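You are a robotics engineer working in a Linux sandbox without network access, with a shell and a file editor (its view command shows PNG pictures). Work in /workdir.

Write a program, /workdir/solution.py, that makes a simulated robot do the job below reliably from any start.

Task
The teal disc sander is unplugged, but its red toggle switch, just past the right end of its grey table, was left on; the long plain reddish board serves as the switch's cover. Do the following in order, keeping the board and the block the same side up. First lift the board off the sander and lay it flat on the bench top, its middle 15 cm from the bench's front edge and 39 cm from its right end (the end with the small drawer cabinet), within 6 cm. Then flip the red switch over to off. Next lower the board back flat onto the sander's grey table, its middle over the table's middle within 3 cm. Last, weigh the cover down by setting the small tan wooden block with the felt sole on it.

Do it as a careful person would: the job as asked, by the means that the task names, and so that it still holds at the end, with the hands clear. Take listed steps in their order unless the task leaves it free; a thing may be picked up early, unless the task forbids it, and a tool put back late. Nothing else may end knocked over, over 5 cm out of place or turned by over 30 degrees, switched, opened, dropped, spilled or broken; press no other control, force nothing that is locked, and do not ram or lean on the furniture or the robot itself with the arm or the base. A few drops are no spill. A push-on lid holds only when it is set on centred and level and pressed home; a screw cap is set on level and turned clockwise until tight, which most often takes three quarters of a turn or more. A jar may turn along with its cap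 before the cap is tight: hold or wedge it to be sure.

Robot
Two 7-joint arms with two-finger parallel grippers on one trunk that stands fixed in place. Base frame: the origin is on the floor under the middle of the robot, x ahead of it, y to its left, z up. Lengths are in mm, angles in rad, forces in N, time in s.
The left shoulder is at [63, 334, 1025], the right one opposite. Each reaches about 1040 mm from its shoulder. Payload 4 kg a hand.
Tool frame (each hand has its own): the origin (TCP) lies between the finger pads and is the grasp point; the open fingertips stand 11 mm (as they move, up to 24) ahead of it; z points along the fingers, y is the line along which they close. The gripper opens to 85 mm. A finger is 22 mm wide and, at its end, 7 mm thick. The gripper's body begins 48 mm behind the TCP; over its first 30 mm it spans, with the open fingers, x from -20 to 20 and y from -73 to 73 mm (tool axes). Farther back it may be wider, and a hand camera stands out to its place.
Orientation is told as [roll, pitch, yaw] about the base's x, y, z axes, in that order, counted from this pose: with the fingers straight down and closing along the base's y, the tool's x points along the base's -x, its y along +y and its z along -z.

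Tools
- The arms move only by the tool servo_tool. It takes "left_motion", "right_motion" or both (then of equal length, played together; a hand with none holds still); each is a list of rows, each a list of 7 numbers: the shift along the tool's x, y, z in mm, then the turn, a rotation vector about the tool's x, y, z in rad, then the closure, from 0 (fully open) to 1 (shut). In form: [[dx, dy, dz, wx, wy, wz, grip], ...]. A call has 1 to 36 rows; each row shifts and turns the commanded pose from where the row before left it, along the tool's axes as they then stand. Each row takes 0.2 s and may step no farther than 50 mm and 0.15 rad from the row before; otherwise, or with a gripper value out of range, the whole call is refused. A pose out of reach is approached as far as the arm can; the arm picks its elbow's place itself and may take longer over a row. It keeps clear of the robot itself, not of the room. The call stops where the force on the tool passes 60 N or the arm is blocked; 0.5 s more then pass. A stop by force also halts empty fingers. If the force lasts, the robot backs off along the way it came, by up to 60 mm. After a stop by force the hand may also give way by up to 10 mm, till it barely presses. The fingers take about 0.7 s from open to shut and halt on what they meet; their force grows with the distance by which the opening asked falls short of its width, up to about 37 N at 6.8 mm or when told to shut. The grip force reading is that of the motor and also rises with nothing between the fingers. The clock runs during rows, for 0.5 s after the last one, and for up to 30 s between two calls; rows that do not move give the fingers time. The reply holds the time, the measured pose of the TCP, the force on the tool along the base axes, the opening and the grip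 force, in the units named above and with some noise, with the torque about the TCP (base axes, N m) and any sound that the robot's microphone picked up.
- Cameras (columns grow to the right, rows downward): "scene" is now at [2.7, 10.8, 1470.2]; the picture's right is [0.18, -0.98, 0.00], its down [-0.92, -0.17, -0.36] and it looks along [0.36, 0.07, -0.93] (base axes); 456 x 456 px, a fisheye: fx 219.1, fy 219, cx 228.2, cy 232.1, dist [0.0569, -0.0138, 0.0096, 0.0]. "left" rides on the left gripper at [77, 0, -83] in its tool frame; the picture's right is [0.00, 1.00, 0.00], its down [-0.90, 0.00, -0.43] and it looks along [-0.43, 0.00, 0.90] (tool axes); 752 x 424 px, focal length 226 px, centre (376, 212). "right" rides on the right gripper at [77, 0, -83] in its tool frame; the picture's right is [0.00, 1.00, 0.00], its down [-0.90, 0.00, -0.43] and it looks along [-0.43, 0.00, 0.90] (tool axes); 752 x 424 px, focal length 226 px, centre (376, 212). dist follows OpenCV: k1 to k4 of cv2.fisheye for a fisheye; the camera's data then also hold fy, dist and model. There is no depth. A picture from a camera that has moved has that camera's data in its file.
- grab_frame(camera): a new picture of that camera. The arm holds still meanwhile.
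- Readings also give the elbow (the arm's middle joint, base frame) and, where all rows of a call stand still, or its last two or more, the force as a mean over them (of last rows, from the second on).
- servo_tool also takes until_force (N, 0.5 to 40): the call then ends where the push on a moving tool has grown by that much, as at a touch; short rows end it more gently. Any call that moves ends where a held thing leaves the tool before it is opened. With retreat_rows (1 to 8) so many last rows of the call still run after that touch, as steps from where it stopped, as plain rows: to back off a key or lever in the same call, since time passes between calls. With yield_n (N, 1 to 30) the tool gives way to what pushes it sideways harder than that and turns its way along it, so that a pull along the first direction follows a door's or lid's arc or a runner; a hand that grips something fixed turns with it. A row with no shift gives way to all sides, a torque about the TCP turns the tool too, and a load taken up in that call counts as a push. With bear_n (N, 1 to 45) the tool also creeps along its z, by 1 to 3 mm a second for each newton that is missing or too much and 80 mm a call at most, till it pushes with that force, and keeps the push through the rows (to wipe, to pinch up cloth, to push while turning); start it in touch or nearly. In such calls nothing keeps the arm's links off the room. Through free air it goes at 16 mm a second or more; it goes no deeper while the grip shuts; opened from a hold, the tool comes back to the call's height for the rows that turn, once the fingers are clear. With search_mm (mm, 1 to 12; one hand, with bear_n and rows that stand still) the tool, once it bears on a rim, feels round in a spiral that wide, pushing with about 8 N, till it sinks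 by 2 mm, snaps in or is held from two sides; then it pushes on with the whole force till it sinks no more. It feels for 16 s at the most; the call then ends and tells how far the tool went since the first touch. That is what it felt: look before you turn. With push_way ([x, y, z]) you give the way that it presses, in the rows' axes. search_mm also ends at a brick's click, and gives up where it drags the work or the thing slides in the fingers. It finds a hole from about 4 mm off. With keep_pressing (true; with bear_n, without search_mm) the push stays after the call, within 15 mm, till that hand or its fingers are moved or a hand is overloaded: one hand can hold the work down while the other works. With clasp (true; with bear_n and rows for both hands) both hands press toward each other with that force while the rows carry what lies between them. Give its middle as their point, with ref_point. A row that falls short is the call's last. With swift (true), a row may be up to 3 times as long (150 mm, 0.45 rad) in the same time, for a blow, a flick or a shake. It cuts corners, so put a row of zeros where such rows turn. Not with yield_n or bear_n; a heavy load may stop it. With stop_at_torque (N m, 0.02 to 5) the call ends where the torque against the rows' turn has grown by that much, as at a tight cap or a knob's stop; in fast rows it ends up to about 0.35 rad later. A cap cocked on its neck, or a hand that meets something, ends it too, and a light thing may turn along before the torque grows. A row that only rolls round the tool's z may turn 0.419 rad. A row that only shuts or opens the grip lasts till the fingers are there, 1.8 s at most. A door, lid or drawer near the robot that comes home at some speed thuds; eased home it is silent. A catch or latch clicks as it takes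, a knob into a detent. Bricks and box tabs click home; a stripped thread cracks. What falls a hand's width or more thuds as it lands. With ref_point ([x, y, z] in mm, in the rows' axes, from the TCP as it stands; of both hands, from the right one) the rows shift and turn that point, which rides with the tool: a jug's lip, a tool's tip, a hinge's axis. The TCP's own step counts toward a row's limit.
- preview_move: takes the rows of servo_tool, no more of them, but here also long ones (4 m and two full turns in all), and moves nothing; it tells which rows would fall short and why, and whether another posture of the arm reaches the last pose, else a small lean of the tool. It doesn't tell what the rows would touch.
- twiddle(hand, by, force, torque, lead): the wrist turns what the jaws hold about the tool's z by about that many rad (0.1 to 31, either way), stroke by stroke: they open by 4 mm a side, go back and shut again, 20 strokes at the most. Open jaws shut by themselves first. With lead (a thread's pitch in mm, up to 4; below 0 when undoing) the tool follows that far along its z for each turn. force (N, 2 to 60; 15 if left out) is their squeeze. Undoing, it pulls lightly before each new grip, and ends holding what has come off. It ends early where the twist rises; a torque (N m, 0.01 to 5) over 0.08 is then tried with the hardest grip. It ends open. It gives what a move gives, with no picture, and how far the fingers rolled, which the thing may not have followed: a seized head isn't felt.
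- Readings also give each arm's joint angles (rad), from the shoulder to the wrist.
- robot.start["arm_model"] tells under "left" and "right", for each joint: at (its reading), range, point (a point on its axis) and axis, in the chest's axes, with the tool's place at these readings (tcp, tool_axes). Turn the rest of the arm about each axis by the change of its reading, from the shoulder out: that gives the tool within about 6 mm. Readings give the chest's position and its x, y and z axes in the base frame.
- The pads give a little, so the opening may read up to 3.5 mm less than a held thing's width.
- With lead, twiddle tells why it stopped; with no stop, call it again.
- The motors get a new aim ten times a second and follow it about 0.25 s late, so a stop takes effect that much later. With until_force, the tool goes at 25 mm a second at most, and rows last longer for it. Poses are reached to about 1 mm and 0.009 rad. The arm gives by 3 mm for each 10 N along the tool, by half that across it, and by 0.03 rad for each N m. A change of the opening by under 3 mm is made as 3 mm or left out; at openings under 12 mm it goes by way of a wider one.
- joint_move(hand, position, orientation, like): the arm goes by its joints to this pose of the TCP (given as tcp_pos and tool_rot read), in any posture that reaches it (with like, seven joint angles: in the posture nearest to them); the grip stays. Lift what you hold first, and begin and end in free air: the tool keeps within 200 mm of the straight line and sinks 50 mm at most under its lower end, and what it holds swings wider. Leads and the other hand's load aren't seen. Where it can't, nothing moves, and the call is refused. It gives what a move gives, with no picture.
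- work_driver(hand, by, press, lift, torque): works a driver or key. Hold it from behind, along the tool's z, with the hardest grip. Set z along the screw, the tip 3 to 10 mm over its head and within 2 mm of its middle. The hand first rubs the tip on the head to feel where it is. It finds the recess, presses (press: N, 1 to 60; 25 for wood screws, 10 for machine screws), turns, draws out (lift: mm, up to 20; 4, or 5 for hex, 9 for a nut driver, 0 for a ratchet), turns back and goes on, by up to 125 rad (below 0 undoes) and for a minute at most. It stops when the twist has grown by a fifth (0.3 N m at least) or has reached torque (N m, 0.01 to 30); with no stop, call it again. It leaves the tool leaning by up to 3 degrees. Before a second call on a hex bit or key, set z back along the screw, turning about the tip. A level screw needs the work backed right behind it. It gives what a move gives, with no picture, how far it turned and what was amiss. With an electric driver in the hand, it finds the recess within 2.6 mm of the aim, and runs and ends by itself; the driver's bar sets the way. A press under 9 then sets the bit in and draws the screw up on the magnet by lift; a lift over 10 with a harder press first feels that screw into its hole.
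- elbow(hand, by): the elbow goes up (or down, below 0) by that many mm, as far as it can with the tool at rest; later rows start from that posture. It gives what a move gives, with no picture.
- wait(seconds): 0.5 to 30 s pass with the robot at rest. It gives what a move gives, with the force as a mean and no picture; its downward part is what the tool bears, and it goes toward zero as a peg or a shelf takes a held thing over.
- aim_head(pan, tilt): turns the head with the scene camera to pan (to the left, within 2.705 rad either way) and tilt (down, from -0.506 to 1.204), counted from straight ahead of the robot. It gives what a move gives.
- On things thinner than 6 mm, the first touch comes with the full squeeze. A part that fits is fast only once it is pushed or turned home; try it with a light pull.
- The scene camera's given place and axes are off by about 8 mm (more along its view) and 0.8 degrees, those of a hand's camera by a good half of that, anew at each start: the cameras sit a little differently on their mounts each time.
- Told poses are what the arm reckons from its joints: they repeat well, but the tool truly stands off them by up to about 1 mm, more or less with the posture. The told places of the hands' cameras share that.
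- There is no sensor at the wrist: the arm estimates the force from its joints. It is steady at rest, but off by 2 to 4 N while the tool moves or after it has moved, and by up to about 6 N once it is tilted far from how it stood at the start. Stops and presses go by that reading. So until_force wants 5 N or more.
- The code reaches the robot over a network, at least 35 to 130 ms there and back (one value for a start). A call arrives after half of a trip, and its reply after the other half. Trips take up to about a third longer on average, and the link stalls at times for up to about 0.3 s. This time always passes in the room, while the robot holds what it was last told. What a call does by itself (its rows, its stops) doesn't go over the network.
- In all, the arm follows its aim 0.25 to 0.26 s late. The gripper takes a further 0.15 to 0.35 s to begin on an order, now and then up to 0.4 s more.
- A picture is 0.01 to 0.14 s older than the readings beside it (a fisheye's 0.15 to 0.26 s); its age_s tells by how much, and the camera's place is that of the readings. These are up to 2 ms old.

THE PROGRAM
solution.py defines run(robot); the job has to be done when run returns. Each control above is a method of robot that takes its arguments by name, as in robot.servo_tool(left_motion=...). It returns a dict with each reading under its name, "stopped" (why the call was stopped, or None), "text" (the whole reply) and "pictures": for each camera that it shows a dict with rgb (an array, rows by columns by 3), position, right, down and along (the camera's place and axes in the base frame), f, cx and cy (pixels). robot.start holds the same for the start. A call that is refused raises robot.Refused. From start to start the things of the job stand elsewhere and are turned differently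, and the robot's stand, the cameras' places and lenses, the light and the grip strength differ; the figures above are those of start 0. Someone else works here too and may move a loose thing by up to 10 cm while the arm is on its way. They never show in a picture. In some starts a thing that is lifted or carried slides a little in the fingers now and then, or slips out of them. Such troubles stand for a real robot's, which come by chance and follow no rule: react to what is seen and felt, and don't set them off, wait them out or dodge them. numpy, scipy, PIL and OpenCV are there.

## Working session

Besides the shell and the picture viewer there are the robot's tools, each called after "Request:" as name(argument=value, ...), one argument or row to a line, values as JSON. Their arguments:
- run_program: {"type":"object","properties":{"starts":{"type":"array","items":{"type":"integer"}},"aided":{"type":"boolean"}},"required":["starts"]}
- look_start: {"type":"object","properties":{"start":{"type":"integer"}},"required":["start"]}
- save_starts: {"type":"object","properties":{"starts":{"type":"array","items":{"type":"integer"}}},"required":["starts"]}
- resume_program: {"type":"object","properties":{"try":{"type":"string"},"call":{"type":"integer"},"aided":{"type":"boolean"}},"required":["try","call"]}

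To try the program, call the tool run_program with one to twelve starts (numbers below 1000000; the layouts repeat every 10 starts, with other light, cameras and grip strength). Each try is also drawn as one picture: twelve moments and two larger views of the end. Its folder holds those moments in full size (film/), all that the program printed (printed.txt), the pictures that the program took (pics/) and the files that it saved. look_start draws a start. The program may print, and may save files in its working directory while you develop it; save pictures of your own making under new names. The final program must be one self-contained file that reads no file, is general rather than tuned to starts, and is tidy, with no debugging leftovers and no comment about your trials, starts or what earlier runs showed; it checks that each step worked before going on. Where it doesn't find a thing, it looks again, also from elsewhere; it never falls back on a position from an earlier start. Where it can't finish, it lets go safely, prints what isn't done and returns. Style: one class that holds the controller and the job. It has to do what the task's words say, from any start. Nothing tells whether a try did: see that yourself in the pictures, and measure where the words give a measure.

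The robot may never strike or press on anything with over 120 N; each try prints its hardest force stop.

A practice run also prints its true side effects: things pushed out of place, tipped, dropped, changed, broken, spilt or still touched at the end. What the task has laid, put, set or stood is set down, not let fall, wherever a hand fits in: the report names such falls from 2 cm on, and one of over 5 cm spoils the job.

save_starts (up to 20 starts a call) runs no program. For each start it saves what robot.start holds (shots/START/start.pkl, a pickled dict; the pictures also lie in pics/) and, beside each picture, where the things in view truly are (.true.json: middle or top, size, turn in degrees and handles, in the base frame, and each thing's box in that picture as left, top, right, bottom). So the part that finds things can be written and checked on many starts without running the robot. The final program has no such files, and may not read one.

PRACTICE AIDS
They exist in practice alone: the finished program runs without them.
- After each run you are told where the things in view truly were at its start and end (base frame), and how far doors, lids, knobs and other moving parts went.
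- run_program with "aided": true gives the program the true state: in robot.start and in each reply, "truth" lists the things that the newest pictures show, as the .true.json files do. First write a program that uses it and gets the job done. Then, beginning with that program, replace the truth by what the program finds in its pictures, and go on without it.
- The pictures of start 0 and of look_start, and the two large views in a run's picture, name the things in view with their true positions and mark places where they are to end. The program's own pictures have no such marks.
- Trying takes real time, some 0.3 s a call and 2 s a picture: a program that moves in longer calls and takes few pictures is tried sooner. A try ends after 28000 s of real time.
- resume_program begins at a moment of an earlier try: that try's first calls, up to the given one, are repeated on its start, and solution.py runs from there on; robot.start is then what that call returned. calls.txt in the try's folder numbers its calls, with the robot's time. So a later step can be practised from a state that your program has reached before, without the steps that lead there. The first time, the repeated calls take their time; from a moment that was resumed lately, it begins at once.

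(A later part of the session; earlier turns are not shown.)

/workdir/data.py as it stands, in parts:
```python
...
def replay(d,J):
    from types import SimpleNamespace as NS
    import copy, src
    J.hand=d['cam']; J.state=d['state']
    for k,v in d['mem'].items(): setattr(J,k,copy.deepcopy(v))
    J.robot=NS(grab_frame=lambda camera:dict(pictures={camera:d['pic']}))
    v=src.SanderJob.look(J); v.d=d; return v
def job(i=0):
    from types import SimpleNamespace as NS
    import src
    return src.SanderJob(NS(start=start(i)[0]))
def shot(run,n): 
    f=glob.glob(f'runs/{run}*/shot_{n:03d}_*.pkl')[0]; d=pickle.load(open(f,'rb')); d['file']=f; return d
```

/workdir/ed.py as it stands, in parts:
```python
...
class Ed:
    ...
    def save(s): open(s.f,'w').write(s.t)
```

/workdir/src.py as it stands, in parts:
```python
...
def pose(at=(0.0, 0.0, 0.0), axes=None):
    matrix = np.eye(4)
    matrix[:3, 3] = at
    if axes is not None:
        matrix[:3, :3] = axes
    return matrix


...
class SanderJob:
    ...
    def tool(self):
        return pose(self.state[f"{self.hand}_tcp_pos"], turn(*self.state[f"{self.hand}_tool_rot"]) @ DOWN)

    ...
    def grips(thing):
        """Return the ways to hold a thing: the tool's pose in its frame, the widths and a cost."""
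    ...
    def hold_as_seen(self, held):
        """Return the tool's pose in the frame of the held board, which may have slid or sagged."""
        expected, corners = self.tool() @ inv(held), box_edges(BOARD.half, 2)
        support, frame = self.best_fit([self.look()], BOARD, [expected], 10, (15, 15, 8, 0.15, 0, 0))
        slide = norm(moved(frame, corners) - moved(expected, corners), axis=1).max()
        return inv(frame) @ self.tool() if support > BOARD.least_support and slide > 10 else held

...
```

```bash
cd /workdir && sed -n 820,1201p src.py
```

```text
                      self.look_at(spot, -1.2, 0.2, 360), self.look_at(nearby, -0.4, 0.26, 450)]
            if self.calibrate(views):
                return
        self.mount_error[hand] = np.eye(4)

    def nearest_hand(self, point):
        return min(SIDES, key=lambda hand: norm(point - self.arms[hand].shoulder) - 40 * (hand == self.hand))

    # ------------------------------------------------------- planning a transfer

    @staticmethod
    def grips(thing):
        """Return the ways to hold a thing: the tool's pose in its frame, the widths and a cost."""
        ways = []
        if thing is BOARD:
            spots, leans = (0, 55, -55, 108, -108, 118, -118), (0, 0.15, -0.15, 0.3, -0.3, 0.5, -0.5)
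            for yaw, spot, lean in itertools.product((np.pi / 2, -np.pi / 2), spots, leans):
                tip = (0, spot, 1.5 + 11 * abs(np.sin(lean)) - thing.half[2])
                ways.append((pose(tip, turn(0, lean, yaw) @ DOWN), 0, 2.5 * abs(lean) + (spot / 130) ** 4))
        else:
            across = [(turn(), 1, 0.0), (turn(z=np.pi / 2), 0, 0.5), (turn(x=np.pi / 2), 2, 0.8)]
            leans = np.arange(24) * np.pi / 12
            for (axes, axis, cost), lean, roll in itertools.product(across, leans, (0, np.pi)):
                ways.append((backed(pose(axes=axes @ turn(0, lean, roll) @ DOWN), -6), axis, cost))
        return [SimpleNamespace(pose=backed(tip, tip_ahead(2 * thing.half[axis])), cost=cost,
                                width=2 * thing.half[axis], opening=min(OPEN, 2 * thing.half[axis] + 26))
                for tip, axis, cost in ways]

    def obstacles(self, thing):
        """Return the posed boxes, besides the sander's body, that a carried thing has to miss."""
        other = BLOCK if thing is BOARD else BOARD
        boxes = [(self.sander, LEVER_BOX)]
        if other.name in self.seen:
            boxes.append((self.seen[other.name], (-other.half, other.half)))
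        return boxes

    def routes(self, thing, begin, end):
        """Return the ways that a thing might be carried, as lists of its poses up to above the end."""
        clear, arrival = raised(begin, 10), raised(end, CARRY_HEIGHT)
        if turned_over(begin, end):
            return [[clear, raised(begin, CARRY_HEIGHT), arrival]]
        sides = moved(inv(self.sander), [begin[:3, 3], end[:3, 3]])[:, 1]
        if abs(sides[0]) < 200:
            clear = pose(-6 * self.sander[:3, 0]) @ clear
        level = clear if tipped(begin) else pose(clear[:3, 3], turn(z=heading(begin)))
        departure = [clear]
        inward = EDGE_MARGIN - (inv(self.corner) @ begin)[0, 3]
        if inward > 0:
            departure.append(raised(level, 35))
            level = pose(inward * self.corner[:3, 0]) @ level

        bend = moved(self.sander, [(-50, 190 * np.sign(sides.sum()), 0)])[0]
        half_turned = Rotation.from_matrix([level[:3, :3], end[:3, :3]]).mean().as_matrix()
        detours = [[], [pose(end[:3, 3], level[:3, :3])], [pose(level[:3, 3], end[:3, :3])]]
        detours += [[pose(bend, axes)] for axes in (level[:3, :3], half_turned, end[:3, :3])]
        low = max(begin[2, 3], end[2, 3]) + CARRY_HEIGHT
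        high = max(low, self.rests(thing)[-1] + CARRY_HEIGHT)
        return [[*departure, *(raised(stop, height - stop[2, 3]) for stop in (level, *detour, end)), arrival]
                for height in sorted({low, high}) for detour in detours]

    def holding_costs(self, thing, hand, grip, frames):
        """Return the cost of taking a thing, or letting it go, with a hand and a grip at some poses."""
        points, tools = hand_points(grip.width, grip.opening), frames @ grip.pose
        costs = np.where((tools[:, 2, 2] < -0.4) & (self.leeway(hand, tools) > 0), grip.cost / 2, np.inf)
        usable = np.isfinite(costs)
        if usable.any():
            tools, boxes = tools[usable], self.obstacles(thing)
            strain = np.maximum(*[self.strain(hand, backed(tools, by), points, boxes) for by in (0, HOVER)])
            costs[usable] += strain + self.clutter(moved(tools, points)) + 2 * (1 + tools[:, 2, 2])
        return costs

    def resting_costs(self, thing, frames):
        """Return the cost of setting a thing down at some poses, which grows near other things."""
        body = moved(raised(frames, 2), box_edges(thing.half, 17))
        gaps = self.gap(body, self.obstacles(thing))
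        return np.where(gaps > 5, np.clip(20 - gaps, 0, None) / 15 + 0.3 * self.clutter(body), np.inf)

    def plan(self, thing, begin, goals):
        """Return the easiest hand, grip and route that take a thing to one of some (cost, pose) goals."""
        ends = np.array([end for _, end in goals])
        end_costs = self.resting_costs(thing, ends) + [cost + 0.2 * apart(begin, end)[1] for cost, end in goals]
        options = []
        for hand, grip in itertools.product(SIDES, self.grips(thing)):
            first = self.holding_costs(thing, hand, grip, begin[None])[0] + 0.5 * (hand != self.hand)
            first += sum(hand == other and within(begin @ grip.pose, tool, 15, 0.2)
                         for other, tool in self.failed_grips)
            if np.isfinite(first):
                costs = first + self.holding_costs(thing, hand, grip, ends) + end_costs
                options += [(cost, hand, grip, end) for cost, end in zip(costs, ends) if np.isfinite(cost)]

        best = SimpleNamespace(cost=np.inf)
        body, boxes = box_edges(thing.half, 17 if thing is BOARD else 3), self.obstacles(thing)
        for cost, hand, grip, end in sorted(options, key=lambda option: option[0])[:150]:
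            if cost >= best.cost:
                break
            points = np.concatenate([hand_points(grip.width), moved(inv(grip.pose), body)])
            for route in self.routes(thing, begin, end):
                tools = np.array(route) @ grip.pose
                if not turned_over(begin, end):
                    tools = along(tools, 20, 0.1)
                total = cost + self.strain(hand, tools[2:], points, boxes).max() + 0.004 * len(tools)
                if total < best.cost:
                    total += 0.3 * self.clutter(moved(tools[::2], points)).max()
                if total < best.cost:
                    best = SimpleNamespace(cost=total, hand=hand, grip=grip, route=route, end=end)
        return best if np.isfinite(best.cost) else None

    def free_places(self, thing, frame):
        """Return poses near a thing in which it might be set down for a while."""
        stances = [np.eye(3), *TIPPED_STANCES] if tipped(frame) else [np.eye(3)]
        side = np.sign(moved(inv(self.sander), [frame[:3, 3]])[0, 1])
        places = [pose((x, side * y, np.abs(stance[2] @ thing.half) - TABLE_HEIGHT), turn(z=yaw) @ stance)
                  for x, y in itertools.product((-60, 30, 120), (210, 320))
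                  for yaw in np.arange(12) * np.pi / 6 for stance in stances]
        if thing is BOARD:
            places += [pose((-20, 0, thing.half[2]), turn(z=yaw)) for yaw in (0, np.pi)]
        return [place for place in self.sander @ np.array(places) if not within(place, frame, 20, 0.4)]

    def stopovers(self, thing, frame, goals):
        """Return (cost, pose) places for a fresh grip, rated by the handling that is left from there."""
        places = self.free_places(thing, frame)
        frames = np.array(places + [end for _, end in goals])
        resting = self.resting_costs(thing, frames)
        holding = np.array([self.holding_costs(thing, hand, grip, frames)
                            for hand, grip in itertools.product(SIDES, self.grips(thing))])
        left = np.array([np.inf] * len(places) + [cost for cost, _ in goals])
        for _ in range(2):
            onward = (holding + resting + left).min(axis=1, keepdims=True)
            left = np.minimum(left, 2 + (holding + onward).min(axis=0))
        return list(zip(left, places))

    # --------------------------------------------------------- handling a thing

    def locate(self, thing):
        """Return a thing's pose, looking first where it was last seen, then along the bench."""
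        spots = [(0, 0), (0, -300), (0, 300)] if thing is BOARD else [(0, 320), (0, 0), (0, -350), (100, 550)]
        spots = list(moved(self.sander, [(x, y, -TABLE_HEIGHT) for x, y in spots]))
        if thing.name in self.seen:
            spots.insert(0, self.seen[thing.name][:3, 3])
        for spot in spots:
            self.engage(self.nearest_hand(spot))
            frame = self.find([self.look_at(spot, side) for side in (0.7, -0.7)], thing, spot, 400)
            if frame is not None and norm(frame[:2, 3] - spot[:2]) > 120:
                spot = frame[:3, 3]
                frame = self.find([self.look_at(spot, side) for side in (-0.7, 0.7)], thing, spot, 300)
            if frame is not None:
                self.seen[thing.name] = frame
                return frame
        raise RuntimeError(f"the {thing.name} is not in sight")

    def look_again(self, thing, frame):
        """Return a thing's pose as seen from close by; raise if it is no longer about there."""
        support, frame = self.best_fit([self.look()], TIPPED_BLOCK if tipped(frame) else thing, [frame], 10)
        if support < 0.45:
            raise RuntimeError(f"the {thing.name} is not where it was")
        return frame

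    def take(self, thing, frame, grip):
        """Close the fingers on a thing."""
        self.travel(backed(frame @ grip.pose, HOVER))
        self.set_opening(grip.opening)
        frame = self.look_again(thing, frame)
        tool = frame @ grip.pose
        self.go([backed(tool, HOVER - 5)], 15)
        self.move([tool], 5, until_force=8)
        if not within(self.tool(), tool, 2 + thing.half[2] / 3, 0.05):
            raise RuntimeError(f"the fingers met something on their way to the {thing.name}")
        if not within(self.look_again(thing, frame), frame, 7, 0.12):
            raise RuntimeError(f"the {thing.name} has moved")
        self.set_down_gently.discard(thing.name)
        self.set_opening(0.0)
        if not self.holds(grip):
            raise RuntimeError(f"the fingers did not close squarely on the {thing.name}")

    def holds(self, grip):
        return self.opening[self.hand] == 0 and abs(self.grip_width() - grip.width) < 4

    def hold_as_seen(self, held):
        """Return the tool's pose in the frame of the held board, which may have slid or sagged."""
        expected, corners = self.tool() @ inv(held), box_edges(BOARD.half, 2)
        support, frame = self.best_fit([self.look()], BOARD, [expected], 10, (15, 15, 8, 0.15, 0, 0))
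        slide = norm(moved(frame, corners) - moved(expected, corners), axis=1).max()
        return inv(frame) @ self.tool() if support > BOARD.least_support and slide > 10 else held

    def lead(self, tool):
        """Take what the hand holds to a pose; if it has to be turned over, do that high above the bench."""
        if turned_over(self.tool(), tool):
            self.travel(tool)
        elif not within(self.tool(), tool, 2, 0.02):
            self.go([tool], 25, 0.08)

    def lower(self, height):
        """Lower what the hand holds till it rests, with the tool near a height; return whether it does."""
        goal = raised(self.tool(), height - 30 - self.tool()[2, 3])
        for _ in range(3):
            before = self.tool()[2, 3]
            stopped = self.move([goal], 3, until_force=7) or ""
            after = self.tool()[2, 3]
            if "force" not in stopped or after < height + 3 or before - after < 2:
                break
        return "force" in stopped

    def carry(self, thing, plan, trail):
        """Take a held thing along a route, noting the tool's trail, and lower it till it rests."""
        held = plan.grip.pose
        self.go([plan.route[0] @ held], 6)
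        for stop in plan.route[1:]:
            trail.append(self.tool())
            self.seen[thing.name] = stop
            self.lead(stop @ held)
            if not self.holds(plan.grip):
                raise RuntimeError(f"the {thing.name} has slipped")
            if thing is BOARD and not within(self.tool(), trail[-1], 2, 0.02):
                held = self.hold_as_seen(held)
        if thing is BLOCK and plan.end[2, 3] > self.sander[2, 3]:
            self.look_again(BOARD, self.seen[BOARD.name])
        tool = plan.end @ held
        self.go([raised(tool, 15)], 8, 0.05)
        if not self.lower(tool[2, 3]):
            raise RuntimeError(f"nothing took the {thing.name}'s weight over")

    def transfer(self, thing, frame, plan):
        """Pick a thing up, carry it along a route and set it down; on trouble, put it back."""
        self.engage(plan.hand)
        trail = []
        try:
            self.take(thing, frame, plan.grip)
            trail.append(self.tool())
            self.carry(thing, plan, trail)
            self.seen[thing.name] = plan.end
            self.set_down_gently.add(thing.name)
        except RuntimeError:
            self.failed_grips.append((self.hand, frame @ plan.grip.pose))
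            if trail and self.holds(plan.grip):
                self.seen[thing.name] = frame
                with contextlib.suppress(RuntimeError):
                    for tool in [*trail[:0:-1], raised(trail[0], 10)]:
                        self.lead(tool)
                self.lower(trail[0][2, 3])
            raise
        finally:
            self.set_opening(plan.grip.opening)
            self.move([backed(self.tool(), HOVER)], 20)

    @staticmethod
    def attempt(step):
        """Repeat a step till it reports that it is done; return whether it did."""
        for _ in range(TRIES):
            try:
                if step():
                    return True
            except RuntimeError as trouble:
                print(f"Trying again: {trouble}")
        return False

    def bring(self, thing, goals, arrived):
        """Return whether a thing has been set down where it belongs; if not, take it there."""
        frame = self.locate(thing)
        if thing.name in self.set_down_gently and arrived(frame):
            return True
        if thing is BOARD and BLOCK.name in self.seen and self.locate(BLOCK)[2, 3] > frame[2, 3]:
            thing, frame = BLOCK, self.seen[BLOCK.name]
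            goals = [(0.0, place) for place in self.free_places(thing, frame)]
        plan = self.plan(thing, frame, goals) or self.plan(thing, frame, self.stopovers(thing, frame, goals))
        if plan is None:
            raise RuntimeError(f"there is no way to move the {thing.name}")
        self.transfer(thing, frame, plan)
        return False

    # ------------------------------------------------------------------ the job

    def find_sander(self):
        """Look out with each hand in turn and find roughly where the sander stands."""
        for yaw in (0.0, -0.8, 0.8):
            sightings = []
            for self.hand in SIDES:
                if self.swing(self.lookout(yaw)):
                    sightings.append(self.spot_sander(self.look()))
                    self.park()
            self.sander = max(sightings, key=lambda sighting: sighting[0], default=(0, None))[1]
            if self.sander is not None:
                return True
        return False

    def survey(self):
        """Measure the bench's corner, till two views agree on it, and the sander's table."""
        self.engage(self.nearest_hand(moved(self.sander, [(0, -120, 0)])[0]))
        views, corners = [], []
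        for x, y in ((60, -120), (60, -280), (120, -420), (0, -200), (0, 0), (120, 60)):
            spot = moved(self.sander, [(x, y, -TABLE_HEIGHT)])[0]
            views.append(self.look_at(spot, slant=AIM_BELOW, height=450, yaw=heading(self.sander)))
            corner = self.find_corner(views[-1])
            if corner is not None:
                if any(within(corner, other, 20, 0.03) for other in corners):
                    self.corner = corner
                corners.append(corner)
            for view in views if self.corner is not None else []:
                table = self.find_table(view)
                if table is not None:
                    self.sander = table
                    return True
        return False

    def lay_board_aside(self):
        """Return whether the board lies at its place on the bench; if not, take it there."""
        place = self.corner @ pose((*ASIDE, BOARD.half[2]))
        goals = [(norm(shift) / 60, place @ pose(shift, turn(z=yaw)))
                 for shift in ((0, 0, 0), (-22, -10, 0)) for yaw in np.arange(24) * np.pi / 12]
        return self.bring(BOARD, goals, lambda board: tilt(board) < 0.05 and within(board, place, 45, np.inf))

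    def switch_off(self):
        """Return whether the switch shows off; if not, push its knob toward the front with shut fingers."""
        spot = moved(self.sander, [SWITCH_PIVOT])[0]
        self.engage(self.nearest_hand(spot))
        for side in (0.0, 0.8, -0.8):
            knob = self.find_knob(self.look_at(spot, side, slant=0.15, yaw=heading(self.sander)))
            if knob is not None:
                break
        else:
            raise RuntimeError("the switch is not in sight")
        if knob[0] < SWITCH_PIVOT[0] - 5:
            return True

        tips = [knob + offset for offset in ((27, 0, 50), (27, 0, -8), (-8, 0, -8))]
        yaws = np.add.outer((np.pi / 2, -np.pi / 2), (0, 0.3, -0.3)).ravel()
        strokes = [backed(self.sander @ [pose(tip, turn(*angles) @ DOWN) for tip in tips], tip_ahead(0))
                   for angles in itertools.product((0, 0.15, -0.15), (0, 0.2, -0.2, 0.4, -0.4), yaws)]
        costs = [self.strain(self.hand, stroke, hand_points(0), []).max() + 1 + stroke[0, 2, 2]
                 + 1 - abs(stroke[0, :3, 1] @ self.sander[:3, 0]) for stroke in strokes]
        if not np.isfinite(min(costs)):
            raise RuntimeError("the switch is out of reach")
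        above, beside, over = strokes[np.argmin(costs)]
        self.set_opening(0.0)
        self.travel(above)
        try:
            self.go([beside], 5, until_force=8)
            self.move([over], 3, until_force=35)
            self.move([raised(along([over, beside], 7, 1)[1], 4)], 5)
        finally:
            self.move([raised(self.tool(), 55)], 15)
        return False

    def covers(self, board):
        """Tell whether the board lies flat on the table's middle and reaches over the switch."""
        offset = moved(inv(self.sander), [board[:3, 3]])[0] - (0, 0, BOARD.half[2])
        return tilt(board) < 0.05 and norm(offset) < 18 and abs(board[:3, 1] @ self.sander[:3, 1]) > 0.98

    def cover_switch(self):
        """Return whether the board lies back on the sander's table; if not, take it there."""
        goals = [(0.0, self.sander @ pose((-2, 0, BOARD.half[2]), turn(z=yaw))) for yaw in (0, np.pi)]
        return self.bring(BOARD, goals, self.covers)

    def weighs_down(self, block):
        """Tell whether the block stands on the board, on its sole and over the table."""
        offset = moved(inv(self.seen[BOARD.name]), [block[:3, 3]])[0] - (0, 0, BOARD.half[2] + BLOCK.half[2])
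        return tilt(block) < 0.1 and np.all(np.abs(offset) < (15, 70, 6))

    def weigh_down(self):
        """Return whether the board is still in place with the block on it; if not, see to that."""
        if not self.cover_switch():
            return False
        board = self.seen[BOARD.name]
        goals = [(abs(y) / 80, board @ pose((0, y, BOARD.half[2] + BLOCK.half[2]), turn(z=yaw)))
                 for y in (0, 40, -40) for yaw in np.arange(16) * np.pi / 8]
        return self.bring(BLOCK, goals, self.weighs_down)

    def run(self):
        """Take the steps in their order, park the hand and tell what is left undone."""
        steps = [("finding the sander", self.find_sander),
                 ("measuring the bench and the sander's table", self.survey),
                 ("laying the board on the bench", self.lay_board_aside),
                 ("flipping the switch to off", self.switch_off),
                 ("laying the board back on the sander's table", self.cover_switch),
                 ("setting the block on the board", self.weigh_down)]
        while steps and self.attempt(steps[0][1]):
            steps.pop(0)
        self.attempt(self.park)
        print("Not done: " + "; ".join(name for name, _ in steps) if steps else "The job is done.")


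def run(robot):
    SanderJob(robot).run()
```

```bash
cd /workdir && cat dev.py mk.sh ed.py judge.py; ls; ls runs 2>/dev/null | tail
```

```text
# ---- development wrapper
import pickle as _pk, time as _time, sys as _sys
np.set_printoptions(precision=1, suppress=True, linewidth=200)
class Dev(SanderJob):
    n = 0
    def log(s, *a): print(f"{s.state['clock']:5.0f}", *a)
    def loc(s, T):
        if T is None: return 'None'
        D = inv(s.sander) @ T
        return f"({D[0,3]:.1f},{D[1,3]:.1f},{D[2,3]:.1f} y{np.degrees(heading(D)):.1f} t{np.degrees(tilt(D)):.1f})"
    def look(s):
        r = s.robot.grab_frame(camera=s.hand); real = s.robot
        s.robot = SimpleNamespace(grab_frame=lambda camera: r)
        try: v = SanderJob.look(s)
        finally: s.robot = real
        f = _sys._getframe(1); tag = f.f_code.co_name + '-' + f.f_back.f_code.co_name.strip('<>')
        if f.f_back.f_code.co_name[0] == '<': tag += '-' + f.f_back.f_back.f_code.co_name
        _pk.dump(dict(pic=r['pictures'][s.hand], cam=s.hand, tag=tag, truth={t['name']: t for t in r.get('truth') or []}, state={k: x for k, x in s.state.items() if k not in ('pictures', 'arm_model')},
                      mem={k: getattr(s, k) for k in ('bench_tint', 'mount_error', 'bench_height', 'corner', 'sander', 'seen', 'opening')}), open(f'shot_{s.n:03d}_{tag}.pkl', 'wb'))
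        s.n += 1
        return v
    def servo(s, steps, **k):
        r = SanderJob.servo(s, steps, **k)
        snd = [l for l in s.state['text'].split('\n') if 'heard' in l]
        if r and 'as much as' not in r or snd or r and _sys._getframe(2).f_code.co_name != 'lower': s.log('  servo', (r or '')[:80], snd, 'F', s.state[s.hand + '_wrist_force'], 'w', s.grip_width(), s.loc(s.tool())[:22])
        return r
    def go(s, way, *a, **k):
        try: SanderJob.go(s, way, *a, **k)
        finally:
            d, t = apart(s.tool(), way[-1]); q = np.array(s.state[s.hand + '_joint angles'])
            if d > 3 or t > .025 or abs(q[2]) > 0.6: s.log(f'  go err {d:.1f} {t:.3f}', q.round(2).tolist(), s.joints(s.hand, way[-1][None])[0].round(2).tolist())
    def swing(s, tool):
        r = SanderJob.swing(s, tool)
        if not r: s.log('  swing refused')
        return r
    def calibrate(s, views):
        r = SanderJob.calibrate(s, views); E = s.mount_error.get(s.hand, np.eye(4))
        s.log('calib', s.hand, r, E[:3, 3], np.degrees(Rotation.from_matrix(E[:3, :3]).as_rotvec()).round(2).tolist(), round(s.bench_height, 1)); return r
    def survey(s):
        r = SanderJob.survey(s); s.log('survey', r, s.sander[:3, 3], round(np.degrees(heading(s.sander)), 2), 'corner', s.loc(s.corner)); return r
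    def find(s, views, thing, near, radius):
        t = _time.process_time(); r = SanderJob.find(s, views, thing, near, radius)
        s.log(f'#{s.n-1} find', thing.name, s.loc(r), '' if r is None else f'{s.support(views, thing, r):.2f}', f'{_time.process_time()-t:.1f}s'); return r
    def best_fit(s, views, thing, guesses, slack, freedom=None):
        r = SanderJob.best_fit(s, views, thing, guesses, slack, freedom); who = _sys._getframe(1).f_code.co_name
        if who in ('find', 'find_tipped_block'):
            if r[1] is not None and (freedom is None and (r[0] < .85 or thing is TIPPED_BLOCK) or freedom is FREE and slack < 20): s.log('   fit', 'tipped' if thing is TIPPED_BLOCK else 'flat' if freedom is None else 'free', f'{r[0]:.2f}', s.loc(r[1]))
        elif r[1] is not None and (r[0] < .7 or not within(guesses[0], r[1], 4, .04)) and who != 'find_table':
            D = inv(guesses[0]) @ r[1]; s.log(f' #{s.n-1}', who, thing.name, f'{r[0]:.2f}', D[:3, 3], np.degrees(Rotation.from_matrix(D[:3, :3]).as_rotvec()))
        return r
    def find_knob(s, view):
        r = SanderJob.find_knob(s, view); s.log(f'#{s.n-1} knob', r); return r
    def plan(s, thing, begin, goals):
        t = _time.process_time(); r = SanderJob.plan(s, thing, begin, goals)
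        if r is None: s.log('plan None')
        else:
            G = r.grip.pose; s.log('plan', r.hand, f'c{r.cost:.2f} grip', G[:3, 3], 'cam', G[:3, 0].round(2).tolist(), 'stops', len(r.route), s.loc(r.end), f'{_time.process_time()-t:.1f}s')
        return r
def run(robot):
    import builtins, io, contextlib
    buf = io.StringIO()
    try:
        with contextlib.redirect_stdout(buf): Dev(robot).run()
    finally:
        open('log.txt', 'w').write(buf.getvalue())
        L = buf.getvalue().split('\n')
        print('\n'.join(l[:110] for l in L if l[:3] in ('Try', 'Not', 'The')))
cat src.py dev.py > solution.py
import sys
class Ed:
    def __init__(s,f='src.py'): s.f=f; s.t=open(f).read()
    def r(s,a,b,n=1):
        assert s.t.count(a)>=1,('missing',a); assert n==0 or s.t.count(a)==n,('count',s.t.count(a),a); s.t=s.t.replace(a,b)
    def between(s,a,b,new):
        i=s.t.index(a); j=s.t.index(b,i+1); s.t=s.t[:i]+new+s.t[j:]
    def save(s): open(s.f,'w').write(s.t)
# Rectify the program's pictures onto the bench and measure the board against the true goal.
from data import *
import src as S, sys, re
from PIL import Image
from multiprocessing import Pool
from types import SimpleNamespace as NS
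inv=np.linalg.inv
ST={i:tp(start(i)[1]['sander table']) for i in range(10)}
def case(run):
    i=int(re.search(r'start(\d+)',run)[1])%10; J=job(i); J.sander=ST[i]; out=[]; best=None
    goal=ST[i]@pose((-10,-260,-124)); st=np.arange(-260,260,1.5); G=np.stack(np.broadcast_arrays(-st[:,None],-st,6.),-1); P=S.moved(goal,G); knobs=[]
    for f in sorted(glob.glob(run+'/pics/*.json')):
        cam=f.split('_')[-1][:-5]; p=json.load(open(f))
        if cam=='scene' or '/000_' in f or p['position'][2]<1200: continue
        p={k:np.array(x) for k,x in p.items()}; p['rgb']=np.array(Image.open(f[:-4]+'png').convert('RGB'))
        J.hand=cam; J.state={cam+'_grip_width':85.}; J.robot=NS(grab_frame=lambda camera:dict(pictures={camera:p})); v=J.look(); n=int(f.split('/')[-1][:3])
        k=J.find_knob(v)
        if k is not None and np.linalg.norm((inv(ST[i])@v.eye)[:2,3]-(0,-122))<130: knobs.append(f"{n}:{'off' if k[0]<28 else 'on'}")
        m=(S.behind(v,J.mask(v,'board')&~v.blind,P)>.5).astype(np.uint8); m=cv2.morphologyEx(m,cv2.MORPH_CLOSE,S.disc(7))
        for c in cv2.findContours(m,cv2.RETR_EXTERNAL,cv2.CHAIN_APPROX_NONE)[0]:
            (x,y),(w,h),a=cv2.minAreaRect(c); L,W=max(w,h)*1.5,min(w,h)*1.5
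            if 308<L<338 and 52<W<78:
                du,dv=260-y*1.5,260-x*1.5; out.append(f'{n}:{np.hypot(du,dv):.0f}')
                if best is None:
                    sp=S.pixels(v,S.moved(inv(v.eye),P)).astype(np.float32); best=cv2.remap(v.rgb,sp[...,0],sp[...,1],cv2.INTER_LINEAR)
                    cv2.circle(best,(173,173),40,(0,160,0),1); cv2.circle(best,(int(x),int(y)),2,(0,0,255),-1); cv2.putText(best,run[-3:],(5,20),0,.6,(0,0,255),2)
    return f"{run[5:]} aside(call:mm off) {' '.join(out[:6])} | knob {' '.join(knobs[:5])}", best if best is not None else np.zeros((347,347,3),np.uint8)
if __name__=='__main__':
    with Pool(2) as Q: R=Q.map(case,sorted(glob.glob('runs/'+sys.argv[1]+'*')),1)
    print('\n'.join(r[0] for r in R)); I=[r[1] for r in R]; k=(len(I)+1)//2; I+=[I[0]*0]*(2*k-len(I))
    Image.fromarray(cv2.resize(np.vstack([np.hstack(I[:k]),np.hstack(I[k:])]),None,fx=.75,fy=.75,interpolation=cv2.INTER_AREA)).save('v.png')
E0.pkl
aided1.py
body.py
cal.pkl
cal.py
cal2.py
calset.py
cm.py
col.py
data.py
dev.py
e1.py
e10.py
e11.py
e12.py
e13.py
e2.py
e3.py
e4.py
e5.py
e6.py
e7.py
e8.py
e9.py
ed.py
exp_drop.py
exp_tip.py
fin.py
fin2.py
geo.py
judge.py
lg.sh
lib0.py
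m.py
m_h1.png
m_scene.png
mk.sh
mont.py
ov.py
pics
runs
sh.py
shots
solution.py
src.py
src_old.py
src_v1.py
src_v2.py
start0
t1.py
t10.py
t11.py
t12.py
t13.py
t14.py
t15.py
t16.py
t17.py
t18.py
t19.py
t2.py
t20.py
t21.py
t22.py
t23.py
t24.py
t3.py
t4.py
t5.py
t6.py
t7.py
t8.py
t9.py
tab.py
v.png
014_start103
014_start104
014_start105
014_start106
014_start107
014_start108
014_start109
015_start101
016_start101
017_start101
```

```bash
cd /workdir && cat solution.py | head -50; ls runs/014_start101 runs/015_start101 runs/016_start101 runs/017_start101; sed -n 72,96p runs/014_start101/calls.txt | cut -c1-260; cat runs/014_start101/printed.txt | head -30
```

```text
def run(robot):
    s=robot.start
    for k in range(4):
        r=robot.grab_frame(camera='right')
        print(r['clock'],r['right_tcp_pos'],r['right_tool_rot'],r['right_grip_width'],r['right_moment'],[t for t in r['truth'] if 'mahog' in t['name']])
        robot.wait(seconds=1)
runs/014_start101:
calls.txt
film
film.png
pics
printed.txt
solution.py

runs/015_start101:
calls.txt
film
film.png
log.txt
pics
printed.txt
shot_000_find_sander-attempt.pkl
shot_001_find_sander-attempt.pkl
shot_002_look_at-engage.pkl
shot_003_look_at-engage.pkl
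shot_004_look_at-engage.pkl
shot_005_look_at-engage.pkl
shot_006_look_at-engage.pkl
shot_007_look_at-engage.pkl
shot_008_look_at-engage.pkl
shot_009_look_at-engage.pkl
shot_010_look_at-survey.pkl
shot_011_look_at-survey.pkl
shot_012_look_at-locate.pkl
shot_013_look_at-locate.pkl
shot_014_look_again-take.pkl
shot_015_look_again-take.pkl
shot_016_hold_as_seen-carry.pkl
shot_017_hold_as_seen-carry.pkl
shot_018_hold_as_seen-carry.pkl
shot_019_hold_as_seen-carry.pkl
shot_020_look_at-locate.pkl
shot_021_look_at-locate.pkl
shot_022_look_at-switch_off.pkl
shot_023_look_at-switch_off.pkl
shot_024_look_at-locate.pkl
shot_025_look_at-locate.pkl
shot_026_look_again-take.pkl
shot_027_look_again-take.pkl
shot_028_hold_as_seen-carry.pkl
shot_029_hold_as_seen-carry.pkl
shot_030_look_at-locate.pkl
shot_031_look_at-locate.pkl
shot_032_look_at-locate.pkl
shot_033_look_at-locate.pkl
shot_034_look_at-locate.pkl
shot_035_look_at-locate.pkl
shot_036_look_at-locate.pkl
shot_037_look_at-locate.pkl
shot_038_look_again-take.pkl
shot_039_look_again-take.pkl
shot_040_look_again-carry.pkl
shot_041_look_at-locate.pkl
shot_042_look_at-locate.pkl
shot_043_look_at-locate.pkl
shot_044_look_at-locate.pkl
solution.py

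runs/016_start101:
calls.txt
film
film.png
pics
printed.txt
solution.py

runs/017_start101:
calls.txt
film
film.png
pics
printed.txt
solution.py
72 168.7 s servo_tool
73 180.4 s joint_move
74 181.6 s servo_tool
75 181.6 s grab_frame
76 183.2 s servo_tool
77 189.1 s joint_move
78 190.9 s servo_tool
79 190.9 s grab_frame
80 191.7 s servo_tool
81 193.5 s servo_tool
82 193.5 s grab_frame
83 195.6 s servo_tool
84 196.6 s servo_tool
85 198.3 s servo_tool
86 198.4 s grab_frame
87 200.9 s servo_tool
88 203.3 s servo_tool
89 204.2 s servo_tool
90 205.2 s servo_tool
91 213.9 s joint_move
92 214.9 s servo_tool
93 214.9 s grab_frame
94 216.3 s servo_tool
95 227.7 s joint_move
96 229.0 s servo_tool
Trying again: the right arm was stopped: stopped in row 10 (right hand): the arm was blocked; the commanded pose is now the measured one
Trying again: there is no way to move the board
Trying again: there is no way to move the board
Trying again: there is no way to move the board
Trying again: there is no way to move the board
Trying again: there is no way to move the board
Trying again: there is no way to move the board
Trying again: there is no way to move the board
Trying again: there is no way to move the board
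Trying again: there is no way to move the board
Trying again: there is no way to move the board
Trying again: there is no way to move the board
Not done: laying the board back on the sander's table; setting the block on the board
```

```bash
cd /workdir && cat runs/015_start101/log.txt | sed -n 1,60p | cut -c1-200; cat runs/016_start101/printed.txt | cut -c1-400 | head; cat runs/017_start101/printed.txt | cut -c1-400| head; cat runs/016_start101/solution.py | head -20
cat > solution.py <<'EOF'
import numpy as np
def show(robot, tag):
    s=robot.wait(seconds=0.5)
    r=robot.grab_frame(camera='right')
    print(tag,s['clock'],s['right_tcp_pos'],s['right_tool_rot'],s['right_grip_width'],s['right_grip_force'],s['right_moment'],[{k:v for k,v in t.items() if k!='box'} for t in r['truth'] if 'mahog' in t['name'] or 'board' in t['name']])
def run(robot):
    for k in range(3):
        show(robot,k)
        robot.wait(seconds=2)
EOF
```

```text
   40 calib right False [0. 0. 0.] [0.0, 0.0, 0.0] 880.0
   64 calib right True [-2.1 -1.5  3.7] [0.32, -0.24, 0.07] 879.1
   75 survey True [ 310.9 -523.5 1009.1] -44.94 corner (-160.7,-651.4,-130.0 y0.2 t0.0)
   94 #13 find board (28.2,-3.1,6.0 y179.8 t0.0) 0.99 0.3s
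   94 plan right c2.68 grip [  0.  118.   14.7] cam [-0.0, 1.0, 0.0] stops 5 (-12.0,-260.9,-124.0 y-134.8 t0.0) 1.9s
  145 #21 find board (-10.0,-263.6,-124.0 y45.8 t0.0) 1.00 0.3s
  155 #22 knob [  46.5 -120.8  -38. ]
  170   servo  ['heard: click'] F [0.2, 0.9, -1.6] w 0.0 (38.5,-130.5,-23.7 y-9
  182 #23 knob [  16.6 -120.6  -38. ]
  201 #25 find board (-10.2,-263.6,-124.0 y45.8 t0.0) 1.00 0.3s
  201 plan right c2.88 grip [   0.  -108.    14.7] cam [-0.0, -1.0, 0.0] stops 4 (-2.0,0.0,6.0 y-0.0 t0.0) 0.6s
  254 #31 find board (0.2,-1.5,6.0 y-179.9 t0.0) 1.00 0.3s
  282 #33 find board (0.1,-1.3,6.0 y-179.9 t0.0) 1.00 0.3s
  309 #35 find block (74.2,418.2,-116.0 y178.3 t0.0) 0.95 0.5s
  322 #37 find block (74.1,419.2,-116.0 y174.3 t0.0) 0.91 0.3s
  322 plan right c2.13 grip [ 0.   3.  11.3] cam [0.0, 0.97, -0.26] stops 5 (0.1,-1.3,26.0 y112.6 t0.0) 1.4s
  339  #38 look_again block 0.94 [1.3 0.2 0. ] [0.  0.  3.3]
  390 #42 find board (0.1,-1.7,6.0 y-179.9 t0.0) 0.88 0.3s
  419 #44 find block (0.1,-2.0,26.0 y111.4 t0.0) 0.99 0.5s
The job is done.
{'stopped': 'stopped in row 10 (right hand): the arm was blocked; the commanded pose is now the measured one', 'clock': 200.9, 'right_tcp_pos': [154.7, -652.1, 1063.3], 'right_tool_rot': [0.159, 0.04, 1.043], 'right_wrist_force': [-6.3, 2.8, -4.3], 'right_moment': [0.52, 0.22, 0.82], 'right_grip_width': 68.4, 'right_grip_force': 37.2, 'right_joint angles': [-1.121, 0.141, 0.059, 1.663, 0.12, 1.443
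clock: 200.9
left_tcp_pos: [263.3, 524.9, 1236.9]
left_tool_rot: [0.005, 0.745, -2.538]
left_wrist_force: [0.2, -1.4, 0.3]
left_moment: [0.41, -0.07, -0.11]
left_grip_width: 85.1
left_grip_force: 0.1
left_joint angles: [-1.175, -0.553, 0.009, 1.862, -0.408, 1.208, 0.606]
left_elbow: [-29.9, 128.0, 1383.1]
Traceback (most recent call last):
  File "solution.py", line 5, in run
    print(r['clock'],r['right_tcp_pos'],r['right_tool_rot'],r['right_grip_width'],r['right_moment'],[t for t in r['truth'] if 'mahog' in t['name']])
          ~^^^^^^^^^
KeyError: 'clock'
def run(robot):
    s=robot.start
    print({k:v for k,v in s.items() if k.startswith('right') or k in('stopped','clock')}); print(s['text'][:500])
    robot.grab_frame(camera='right'); robot.aim_head(pan=-1.0,tilt=1.2); robot.grab_frame(camera='scene')
```

Request:
resume_program(
  try="014_start101",
  call=86,
  aided=true,
)

```text
start 101: the program ran to its end; ended at 209 s after 9 calls; force stops 0; side effects: stock is still touched; picture: runs/018_start101/film.png
truly, at the start (base frame, mm): plain mahogany board middle [326.0, -544.0, 1016.0], turned -45.0 degrees; side bench top top [472.0, -571.0, 880.0], turned -135.0 degrees; sander table top [311.0, -523.0, 1010.0], turned -45.0 degrees; felt polishing block middle [655.0, -279.0, 894.0], turned 134.0 degrees; sanding disc middle [357.0, -569.0, 1015.0], turned to 0.0 degrees (shut 0.0, open 360.0); wax tin middle [489.0, -331.0, 895.0], turned -135.0 degrees; oil pot middle [680.0, -182.0, 910.0], turned -45.0 degrees; mixing cup middle [772.0, -91.0, 910.0], turned -45.0 degrees
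truly, at the end (base frame, mm): plain mahogany board middle [120.0, -704.0, 1042.0], turned 1.0 degrees; sander table top [311.0, -523.0, 1010.0], turned -45.0 degrees; felt polishing block middle [655.0, -279.0, 894.0], turned 134.0 degrees; wood offcut middle [-69.0, -893.0, 889.0], turned -60.0 degrees; wood offcut middle [-56.0, -940.0, 889.0], turned -149.0 degrees; wood offcut middle [-101.0, -855.0, 891.0], turned -167.0 degrees; offcut tray middle [-88.0, -902.0, 897.0], turned -45.0 degrees; wood offcut middle [-110.0, -911.0, 889.0], turned -94.0 degrees; middle second small parts cabinet drawer middle [311.0, -1048.0, 1017.0], slid to 0.0 (shut 0.0, open 125.0); top second small parts cabinet drawer middle [311.0, -1048.0, 1114.0], slid to 0.0 (shut 0.0, open 125.0); middle left small parts cabinet drawer middle [380.0, -980.0, 1017.0], slid to 0.0 (shut 0.0, open 125.0); top left small parts cabinet drawer middle [380.0, -980.0, 1114.0], slid to 0.0 (shut 0.0, open 125.0); wood offcut middle [-141.0, -877.0, 891.0], turned -127.0 degrees; top third small parts cabinet drawer middle [242.0, -1117.0, 1114.0], slid to 0.0 (shut 0.0, open 125.0); bottom left small parts cabinet drawer middle [380.0, -980.0, 920.0], slid to 0.0 (shut 0.0, open 125.0); sanding disc middle [357.0, -569.0, 1015.0], turned to 0.0 degrees (shut 0.0, open 360.0)
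truly, parts that move: sanding disc turns from 0 (shut) to 360 (open) degrees: 0 at the start, 0 to 0 on the way, 0 at the end; middle second small parts cabinet drawer slides from 0 (shut) to 125 (open) mm: 0 at the start, 0 to 0 on the way, 0 at the end; top second small parts cabinet drawer slides from 0 (shut) to 125 (open) mm: 0 at the start, 0 to 0 on the way, 0 at the end; middle left small parts cabinet drawer slides from 0 (shut) to 125 (open) mm: 0 at the start, 0 to 0 on the way, 0 at the end; top left small parts cabinet drawer slides from 0 (shut) to 125 (open) mm: 0 at the start, 0 to 0 on the way, 0 at the end; bottom second small parts cabinet drawer slides from 0 (shut) to 125 (open) mm: 0 at the start, 0 to 0 on the way, 0 at the end; bottom left small parts cabinet drawer slides from 0 (shut) to 125 (open) mm: 0 at the start, 0 to 0 on the way, 0 at the end; right side bench drawer slides from 0 (shut) to 385 (open) mm: 0 at the start, 0 to 0 on the way, 0 at the end
0 199.4 [121.7, -811.0, 1057.3] [-0.002, -0.002, 1.579] 60.0 45.7 [-0.43, -0.02, -0.09] [{'name': 'plain mahogany board', 'centre': [120.0, -704.0, 1042.0], 'size': [60.0, 320.0, 12.0], 'yaw': 1.0, 'tilt': 0, 'foot_top_z': [1035.0, 1050.0]}]
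1 203.1 [121.7, -811.0, 1057.3] [-0.002, -0.002, 1.579] 60.0 46.4 [-0.43, 0.02, -0.08] [{'name': 'plain mahogany board', 'centre': [120.0, -704.0, 1043.0], 'size': [60.0, 320.0, 12.0], 'yaw': 1.0, 'tilt': 0, 'foot_top_z': [1035.0, 1050.0]}]
2 206.8 [121.7, -811.0, 1057.3] [-0.002, -0.002, 1.579] 60.0 46.1 [-0.39, -0.02, -0.08] [{'name': 'plain mahogany board', 'centre': [120.0, -704.0, 1042.0], 'size': [60.0, 320.0, 12.0], 'yaw': 1.0, 'tilt': 0, 'foot_top_z': [1035.0, 1050.0]}]
```

```bash
cd /workdir && cat runs/016_start101/printed.txt | head -1 | cut -c1-900; ls runs/014_start101/pics | sed -n 1,200p | tr '\n' ' ' | cut -c1-1500; cat data.py | head -40; python -c "
import pickle,numpy as np
np.set_printoptions(precision=4,suppress=True)
for n in ('028','029'):
    import glob
    d=pickle.load(open(glob.glob('runs/015_start101/shot_'+n+'*')[0],'rb')); print(d['state']['right_tcp_pos'],d['state']['right_tool_rot'],[t for k,t in d['truth'].items() if 'mahog' in k])
"
```

```text
{'stopped': 'stopped in row 10 (right hand): the arm was blocked; the commanded pose is now the measured one', 'clock': 200.9, 'right_tcp_pos': [154.7, -652.1, 1063.3], 'right_tool_rot': [0.159, 0.04, 1.043], 'right_wrist_force': [-6.3, 2.8, -4.3], 'right_moment': [0.52, 0.22, 0.82], 'right_grip_width': 68.4, 'right_grip_force': 37.2, 'right_joint angles': [-1.121, 0.141, 0.059, 1.663, 0.12, 1.443, -0.942], 'right_elbow': [80.9, -386.0, 1441.1], "right joints allow a turn about the tool's z of": [2.094, -4.014]}
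000_left.json 000_left.png 000_right.json 000_right.png 000_scene.json 000_scene.png 003_left.json 003_left.png 007_right.json 007_right.png 011_right.json 011_right.png 014_right.json 014_right.png 017_right.json 017_right.png 019_right.json 019_right.png 022_right.json 022_right.png 024_right.json 024_right.png 027_right.json 027_right.png 032_right.json 032_right.png 037_right.json 037_right.png 040_right.json 040_right.png 045_right.json 045_right.png 048_right.json 048_right.png 050_right.json 050_right.png 052_right.json 052_right.png 063_right.json 063_right.png 068_right.json 068_right.png 073_right.json 073_right.png 087_right.json 087_right.png 090_right.json 090_right.png 096_right.json 096_right.png 101_right.json 101_right.png 104_right.json 104_right.png 108_right.json 108_right.png 117_right.json 117_right.png 122_right.json 122_right.png 124_right.json 124_right.png 129_right.json 129_right.png 131_right.json 131_right.png 136_right.json 136_right.png 141_right.json 141_right.png 146_right.json 146_right.png 151_right.json 151_right.png 155_right.json 155_right.png 160_right.json 160_right.png 165_right.json 165_right.png 170_right.json 170_right.png 174_right.json 174_right.png 179_right.json 179_right.png 184_right.json 184_right.png 189_right.json 189_right.png 193_right.json 193_right.png 198_right.json 198_right.png 203_right.json 203_right.png 207_right.json 207_right.png 212_right.json 212_right.png 216_right.json 216_right.png 221_right.json 221_right.
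import pickle,glob,json,numpy as np,cv2
from scipy.spatial.transform import Rotation as Rot
def pose(p=(0,0,0),R=np.eye(3)):
    T=np.eye(4);T[:3,:3]=R;T[:3,3]=p;return T
def turn(x=0.,y=0.,z=0.): return Rot.from_euler('xyz',[x,y,z]).as_matrix()
def tp(t): return pose(t.get('centre',t.get('top')),turn(z=np.radians(t.get('yaw',0))))
def proj(p,P):
    P=np.asarray(P,float)-p['position']; z=P@p['along']
    return np.stack([p['cx']+p['f']*(P@p['right'])/z,p['cy']+p['f']*(P@p['down'])/z],-1)
def ap(T,P): return np.asarray(P,float)@T[:3,:3].T+T[:3,3]
def start(i):
    s=pickle.load(open(f'shots/{i}/start.pkl','rb')); tr={}
    for f in glob.glob(f'shots/{i}/pics/*.true.json'):
        for t in json.load(open(f))['things']: tr[t['name']]=t
    return s,tr
def shots(pat,tag='*'):
    for f in sorted(glob.glob(f'runs/{pat}/shot_[0-9][0-9]_{tag}.pkl')+glob.glob(f'runs/{pat}/shot_[0-9][0-9][0-9]_{tag}.pkl')):
        d=pickle.load(open(f,'rb')); d['file']=f; yield d
def replay(d,J):
    from types import SimpleNamespace as NS
    import copy, src
    J.hand=d['cam']; J.state=d['state']
    for k,v in d['mem'].items(): setattr(J,k,copy.deepcopy(v))
    J.robot=NS(grab_frame=lambda camera:dict(pictures={camera:d['pic']}))
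    v=src.SanderJob.look(J); v.d=d; return v
def job(i=0):
    from types import SimpleNamespace as NS
    import src
    return src.SanderJob(NS(start=start(i)[0]))
def shot(run,n): 
    f=glob.glob(f'runs/{run}*/shot_{n:03d}_*.pkl')[0]; d=pickle.load(open(f,'rb')); d['file']=f; return d
[119.4, -811.2, 1055.3] [-0.002, -0.005, 1.588] [{'name': 'plain mahogany board', 'centre': [117.0, -704.0, 1043.0], 'size': [60.0, 320.0, 12.0], 'yaw': 1.0, 'tilt': 1, 'foot_top_z': [1034.0, 1051.0]}]
[233.3, -598.4, 1054.4] [0.007, 0.001, 0.787] [{'name': 'plain mahogany board', 'centre': [308.0, -523.0, 1041.0], 'size': [60.0, 320.0, 12.0], 'yaw': -45.0, 'tilt': 1, 'foot_top_z': [1034.0, 1048.0]}]
```

```bash
cd /workdir && grep grab runs/014_start101/calls.txt | awk '{printf "%s ",$1}' | cut -c1-200; echo; python - <<'EOF'
import json,glob
for f in sorted(glob.glob('runs/014_start101/pics/*right.json'))[14:28]:
    p=json.load(open(f)); print(f[-14:],[round(x,1) for x in p['position']],[round(x,3) for x in p['along']], {k:v for k,v in p.items() if k in('age_s','clock','time')})
EOF
```

```text
2 5 8 10 12 14 16 18 20 24 28 31 35 37 39 41 49 53 57 68 71 75 79 82 86 93 97 99 103 105 109 113 117 121 125 129 133 137 141 145 149 153 157 161 165 169 173 177 181 

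050_right.json [121.9, -893.7, 1139.1] [0.001, 0.429, -0.903] {'age_s': 0.041}
052_right.json [122.5, -891.4, 1010.2] [0.0, 0.43, -0.903] {'age_s': 0.027}
063_right.json [-16.0, -580.8, 1260.5] [0.143, -0.121, -0.982] {'age_s': 0.038}
068_right.json [215.0, -541.9, 1261.8] [-0.092, -0.162, -0.983] {'age_s': 0.044}
073_right.json [211.5, -597.3, 1260.8] [-0.078, 0.075, -0.994] {'age_s': 0.033}
087_right.json [211.5, -598.1, 1261.2] [-0.077, 0.074, -0.994] {'age_s': 0.037}
090_right.json [-15.3, -586.7, 1260.8] [0.149, -0.123, -0.981] {'age_s': 0.023}
096_right.json [215.3, -548.4, 1261.3] [-0.094, -0.168, -0.981] {'age_s': 0.026}
101_right.json [124.8, -889.1, 1021.3] [-0.006, 0.424, -0.906] {'age_s': 0.037}
104_right.json [123.8, -887.8, 983.4] [-0.004, 0.435, -0.901] {'age_s': 0.041}
108_right.json [123.6, -889.0, 1140.2] [-0.003, 0.431, -0.902] {'age_s': 0.032}
117_right.json [204.4, -528.1, 1261.1] [0.185, 0.01, -0.983] {'age_s': 0.032}
122_right.json [286.9, -420.4, 1261.6] [0.045, -0.186, -0.982] {'age_s': 0.028}
124_right.json [186.7, -448.1, 1261.5] [-0.012, -0.044, -0.999] {'age_s': 0.031}
```

```bash
cd /workdir && export OMP_NUM_THREADS=1 OPENBLAS_NUM_THREADS=1; cat runs/017_start101/calls.txt | tail -3; cat runs/018_start101/calls.txt | tail -12|head -5; cat runs/016_start101/calls.txt | tail -5;  cat > p1.py <<'EOF'
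from data import *
import src as S
from PIL import Image
from types import SimpleNamespace as NS
np.set_printoptions(precision=3,suppress=True)
inv=np.linalg.inv
d=shot('015',28); J=job(1); v0=replay(d,J)
ims=[]
for f in ['runs/014_start101/pics/108_right']+[x[:-5] for x in sorted(glob.glob('runs/018_start101/pics/*right.json'))[-1:]]:
    p={k:np.array(x) for k,x in json.load(open(f+'.json')).items()}; p['rgb']=np.array(Image.open(f+'.png').convert('RGB'))
    J.robot=NS(grab_frame=lambda camera:dict(pictures={camera:p}))
    J.state=dict(right_tcp_pos=[121.7,-811.0,1057.3],right_tool_rot=[-0.002,-0.002,1.579],right_grip_width=60.)
    g=[g for g in J.grips(S.BOARD) if abs(g.pose[1,3]+108)<.1 and g.pose[1,0]<-.99][0]
    h=J.hold_as_seen(g.pose); print(f,p['position']); print(g.pose); print(h); print(J.tool()@inv(h))
    ims.append(p['rgb'])
Image.fromarray(np.vstack(ims)).save('v.png')
EOF
python p1.py
```

```text
84 196.6 s servo_tool
85 198.3 s servo_tool
86 198.4 s grab_frame
84 196.6 s servo_tool
85 198.3 s servo_tool
86 198.4 s grab_frame
87 199.4 s wait
88 199.5 s grab_frame
86 198.4 s grab_frame
87 200.9 s servo_tool
88 201.0 s grab_frame
89 202.0 s aim_head
90 202.1 s grab_frame
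runs/014_start101/pics/108_right [ 123.6 -889.  1140.2]
[[  -0.    -1.     0.     0. ]
 [  -1.     0.     0.  -108. ]
 [   0.     0.    -1.    14.7]
 [   0.     0.     0.     1. ]]
[[  -0.      -1.       0.      -1.152]
 [  -0.997    0.       0.083 -109.057]
 [  -0.083    0.      -0.997   18.016]
 [   0.       0.       0.       1.   ]]
[[   1.      -0.008   -0.003  122.026]
 [   0.008    0.997    0.081 -703.755]
 [   0.002   -0.081    0.997 1030.507]
 [   0.       0.       0.       1.   ]]
runs/018_start101/pics/118_right [ 123.3 -888.5 1140.4]
[[  -0.    -1.     0.     0. ]
 [  -1.     0.     0.  -108. ]
 [   0.     0.    -1.    14.7]
 [   0.     0.     0.     1. ]]
[[  -0.    -1.     0.     0. ]
 [  -1.     0.     0.  -108. ]
 [   0.     0.    -1.    14.7]
 [   0.     0.     0.     1. ]]
[[   1.      -0.008   -0.002  120.843]
 [   0.008    1.      -0.002 -702.974]
 [   0.002    0.002    1.    1042.816]
 [   0.       0.       0.       1.   ]]
```

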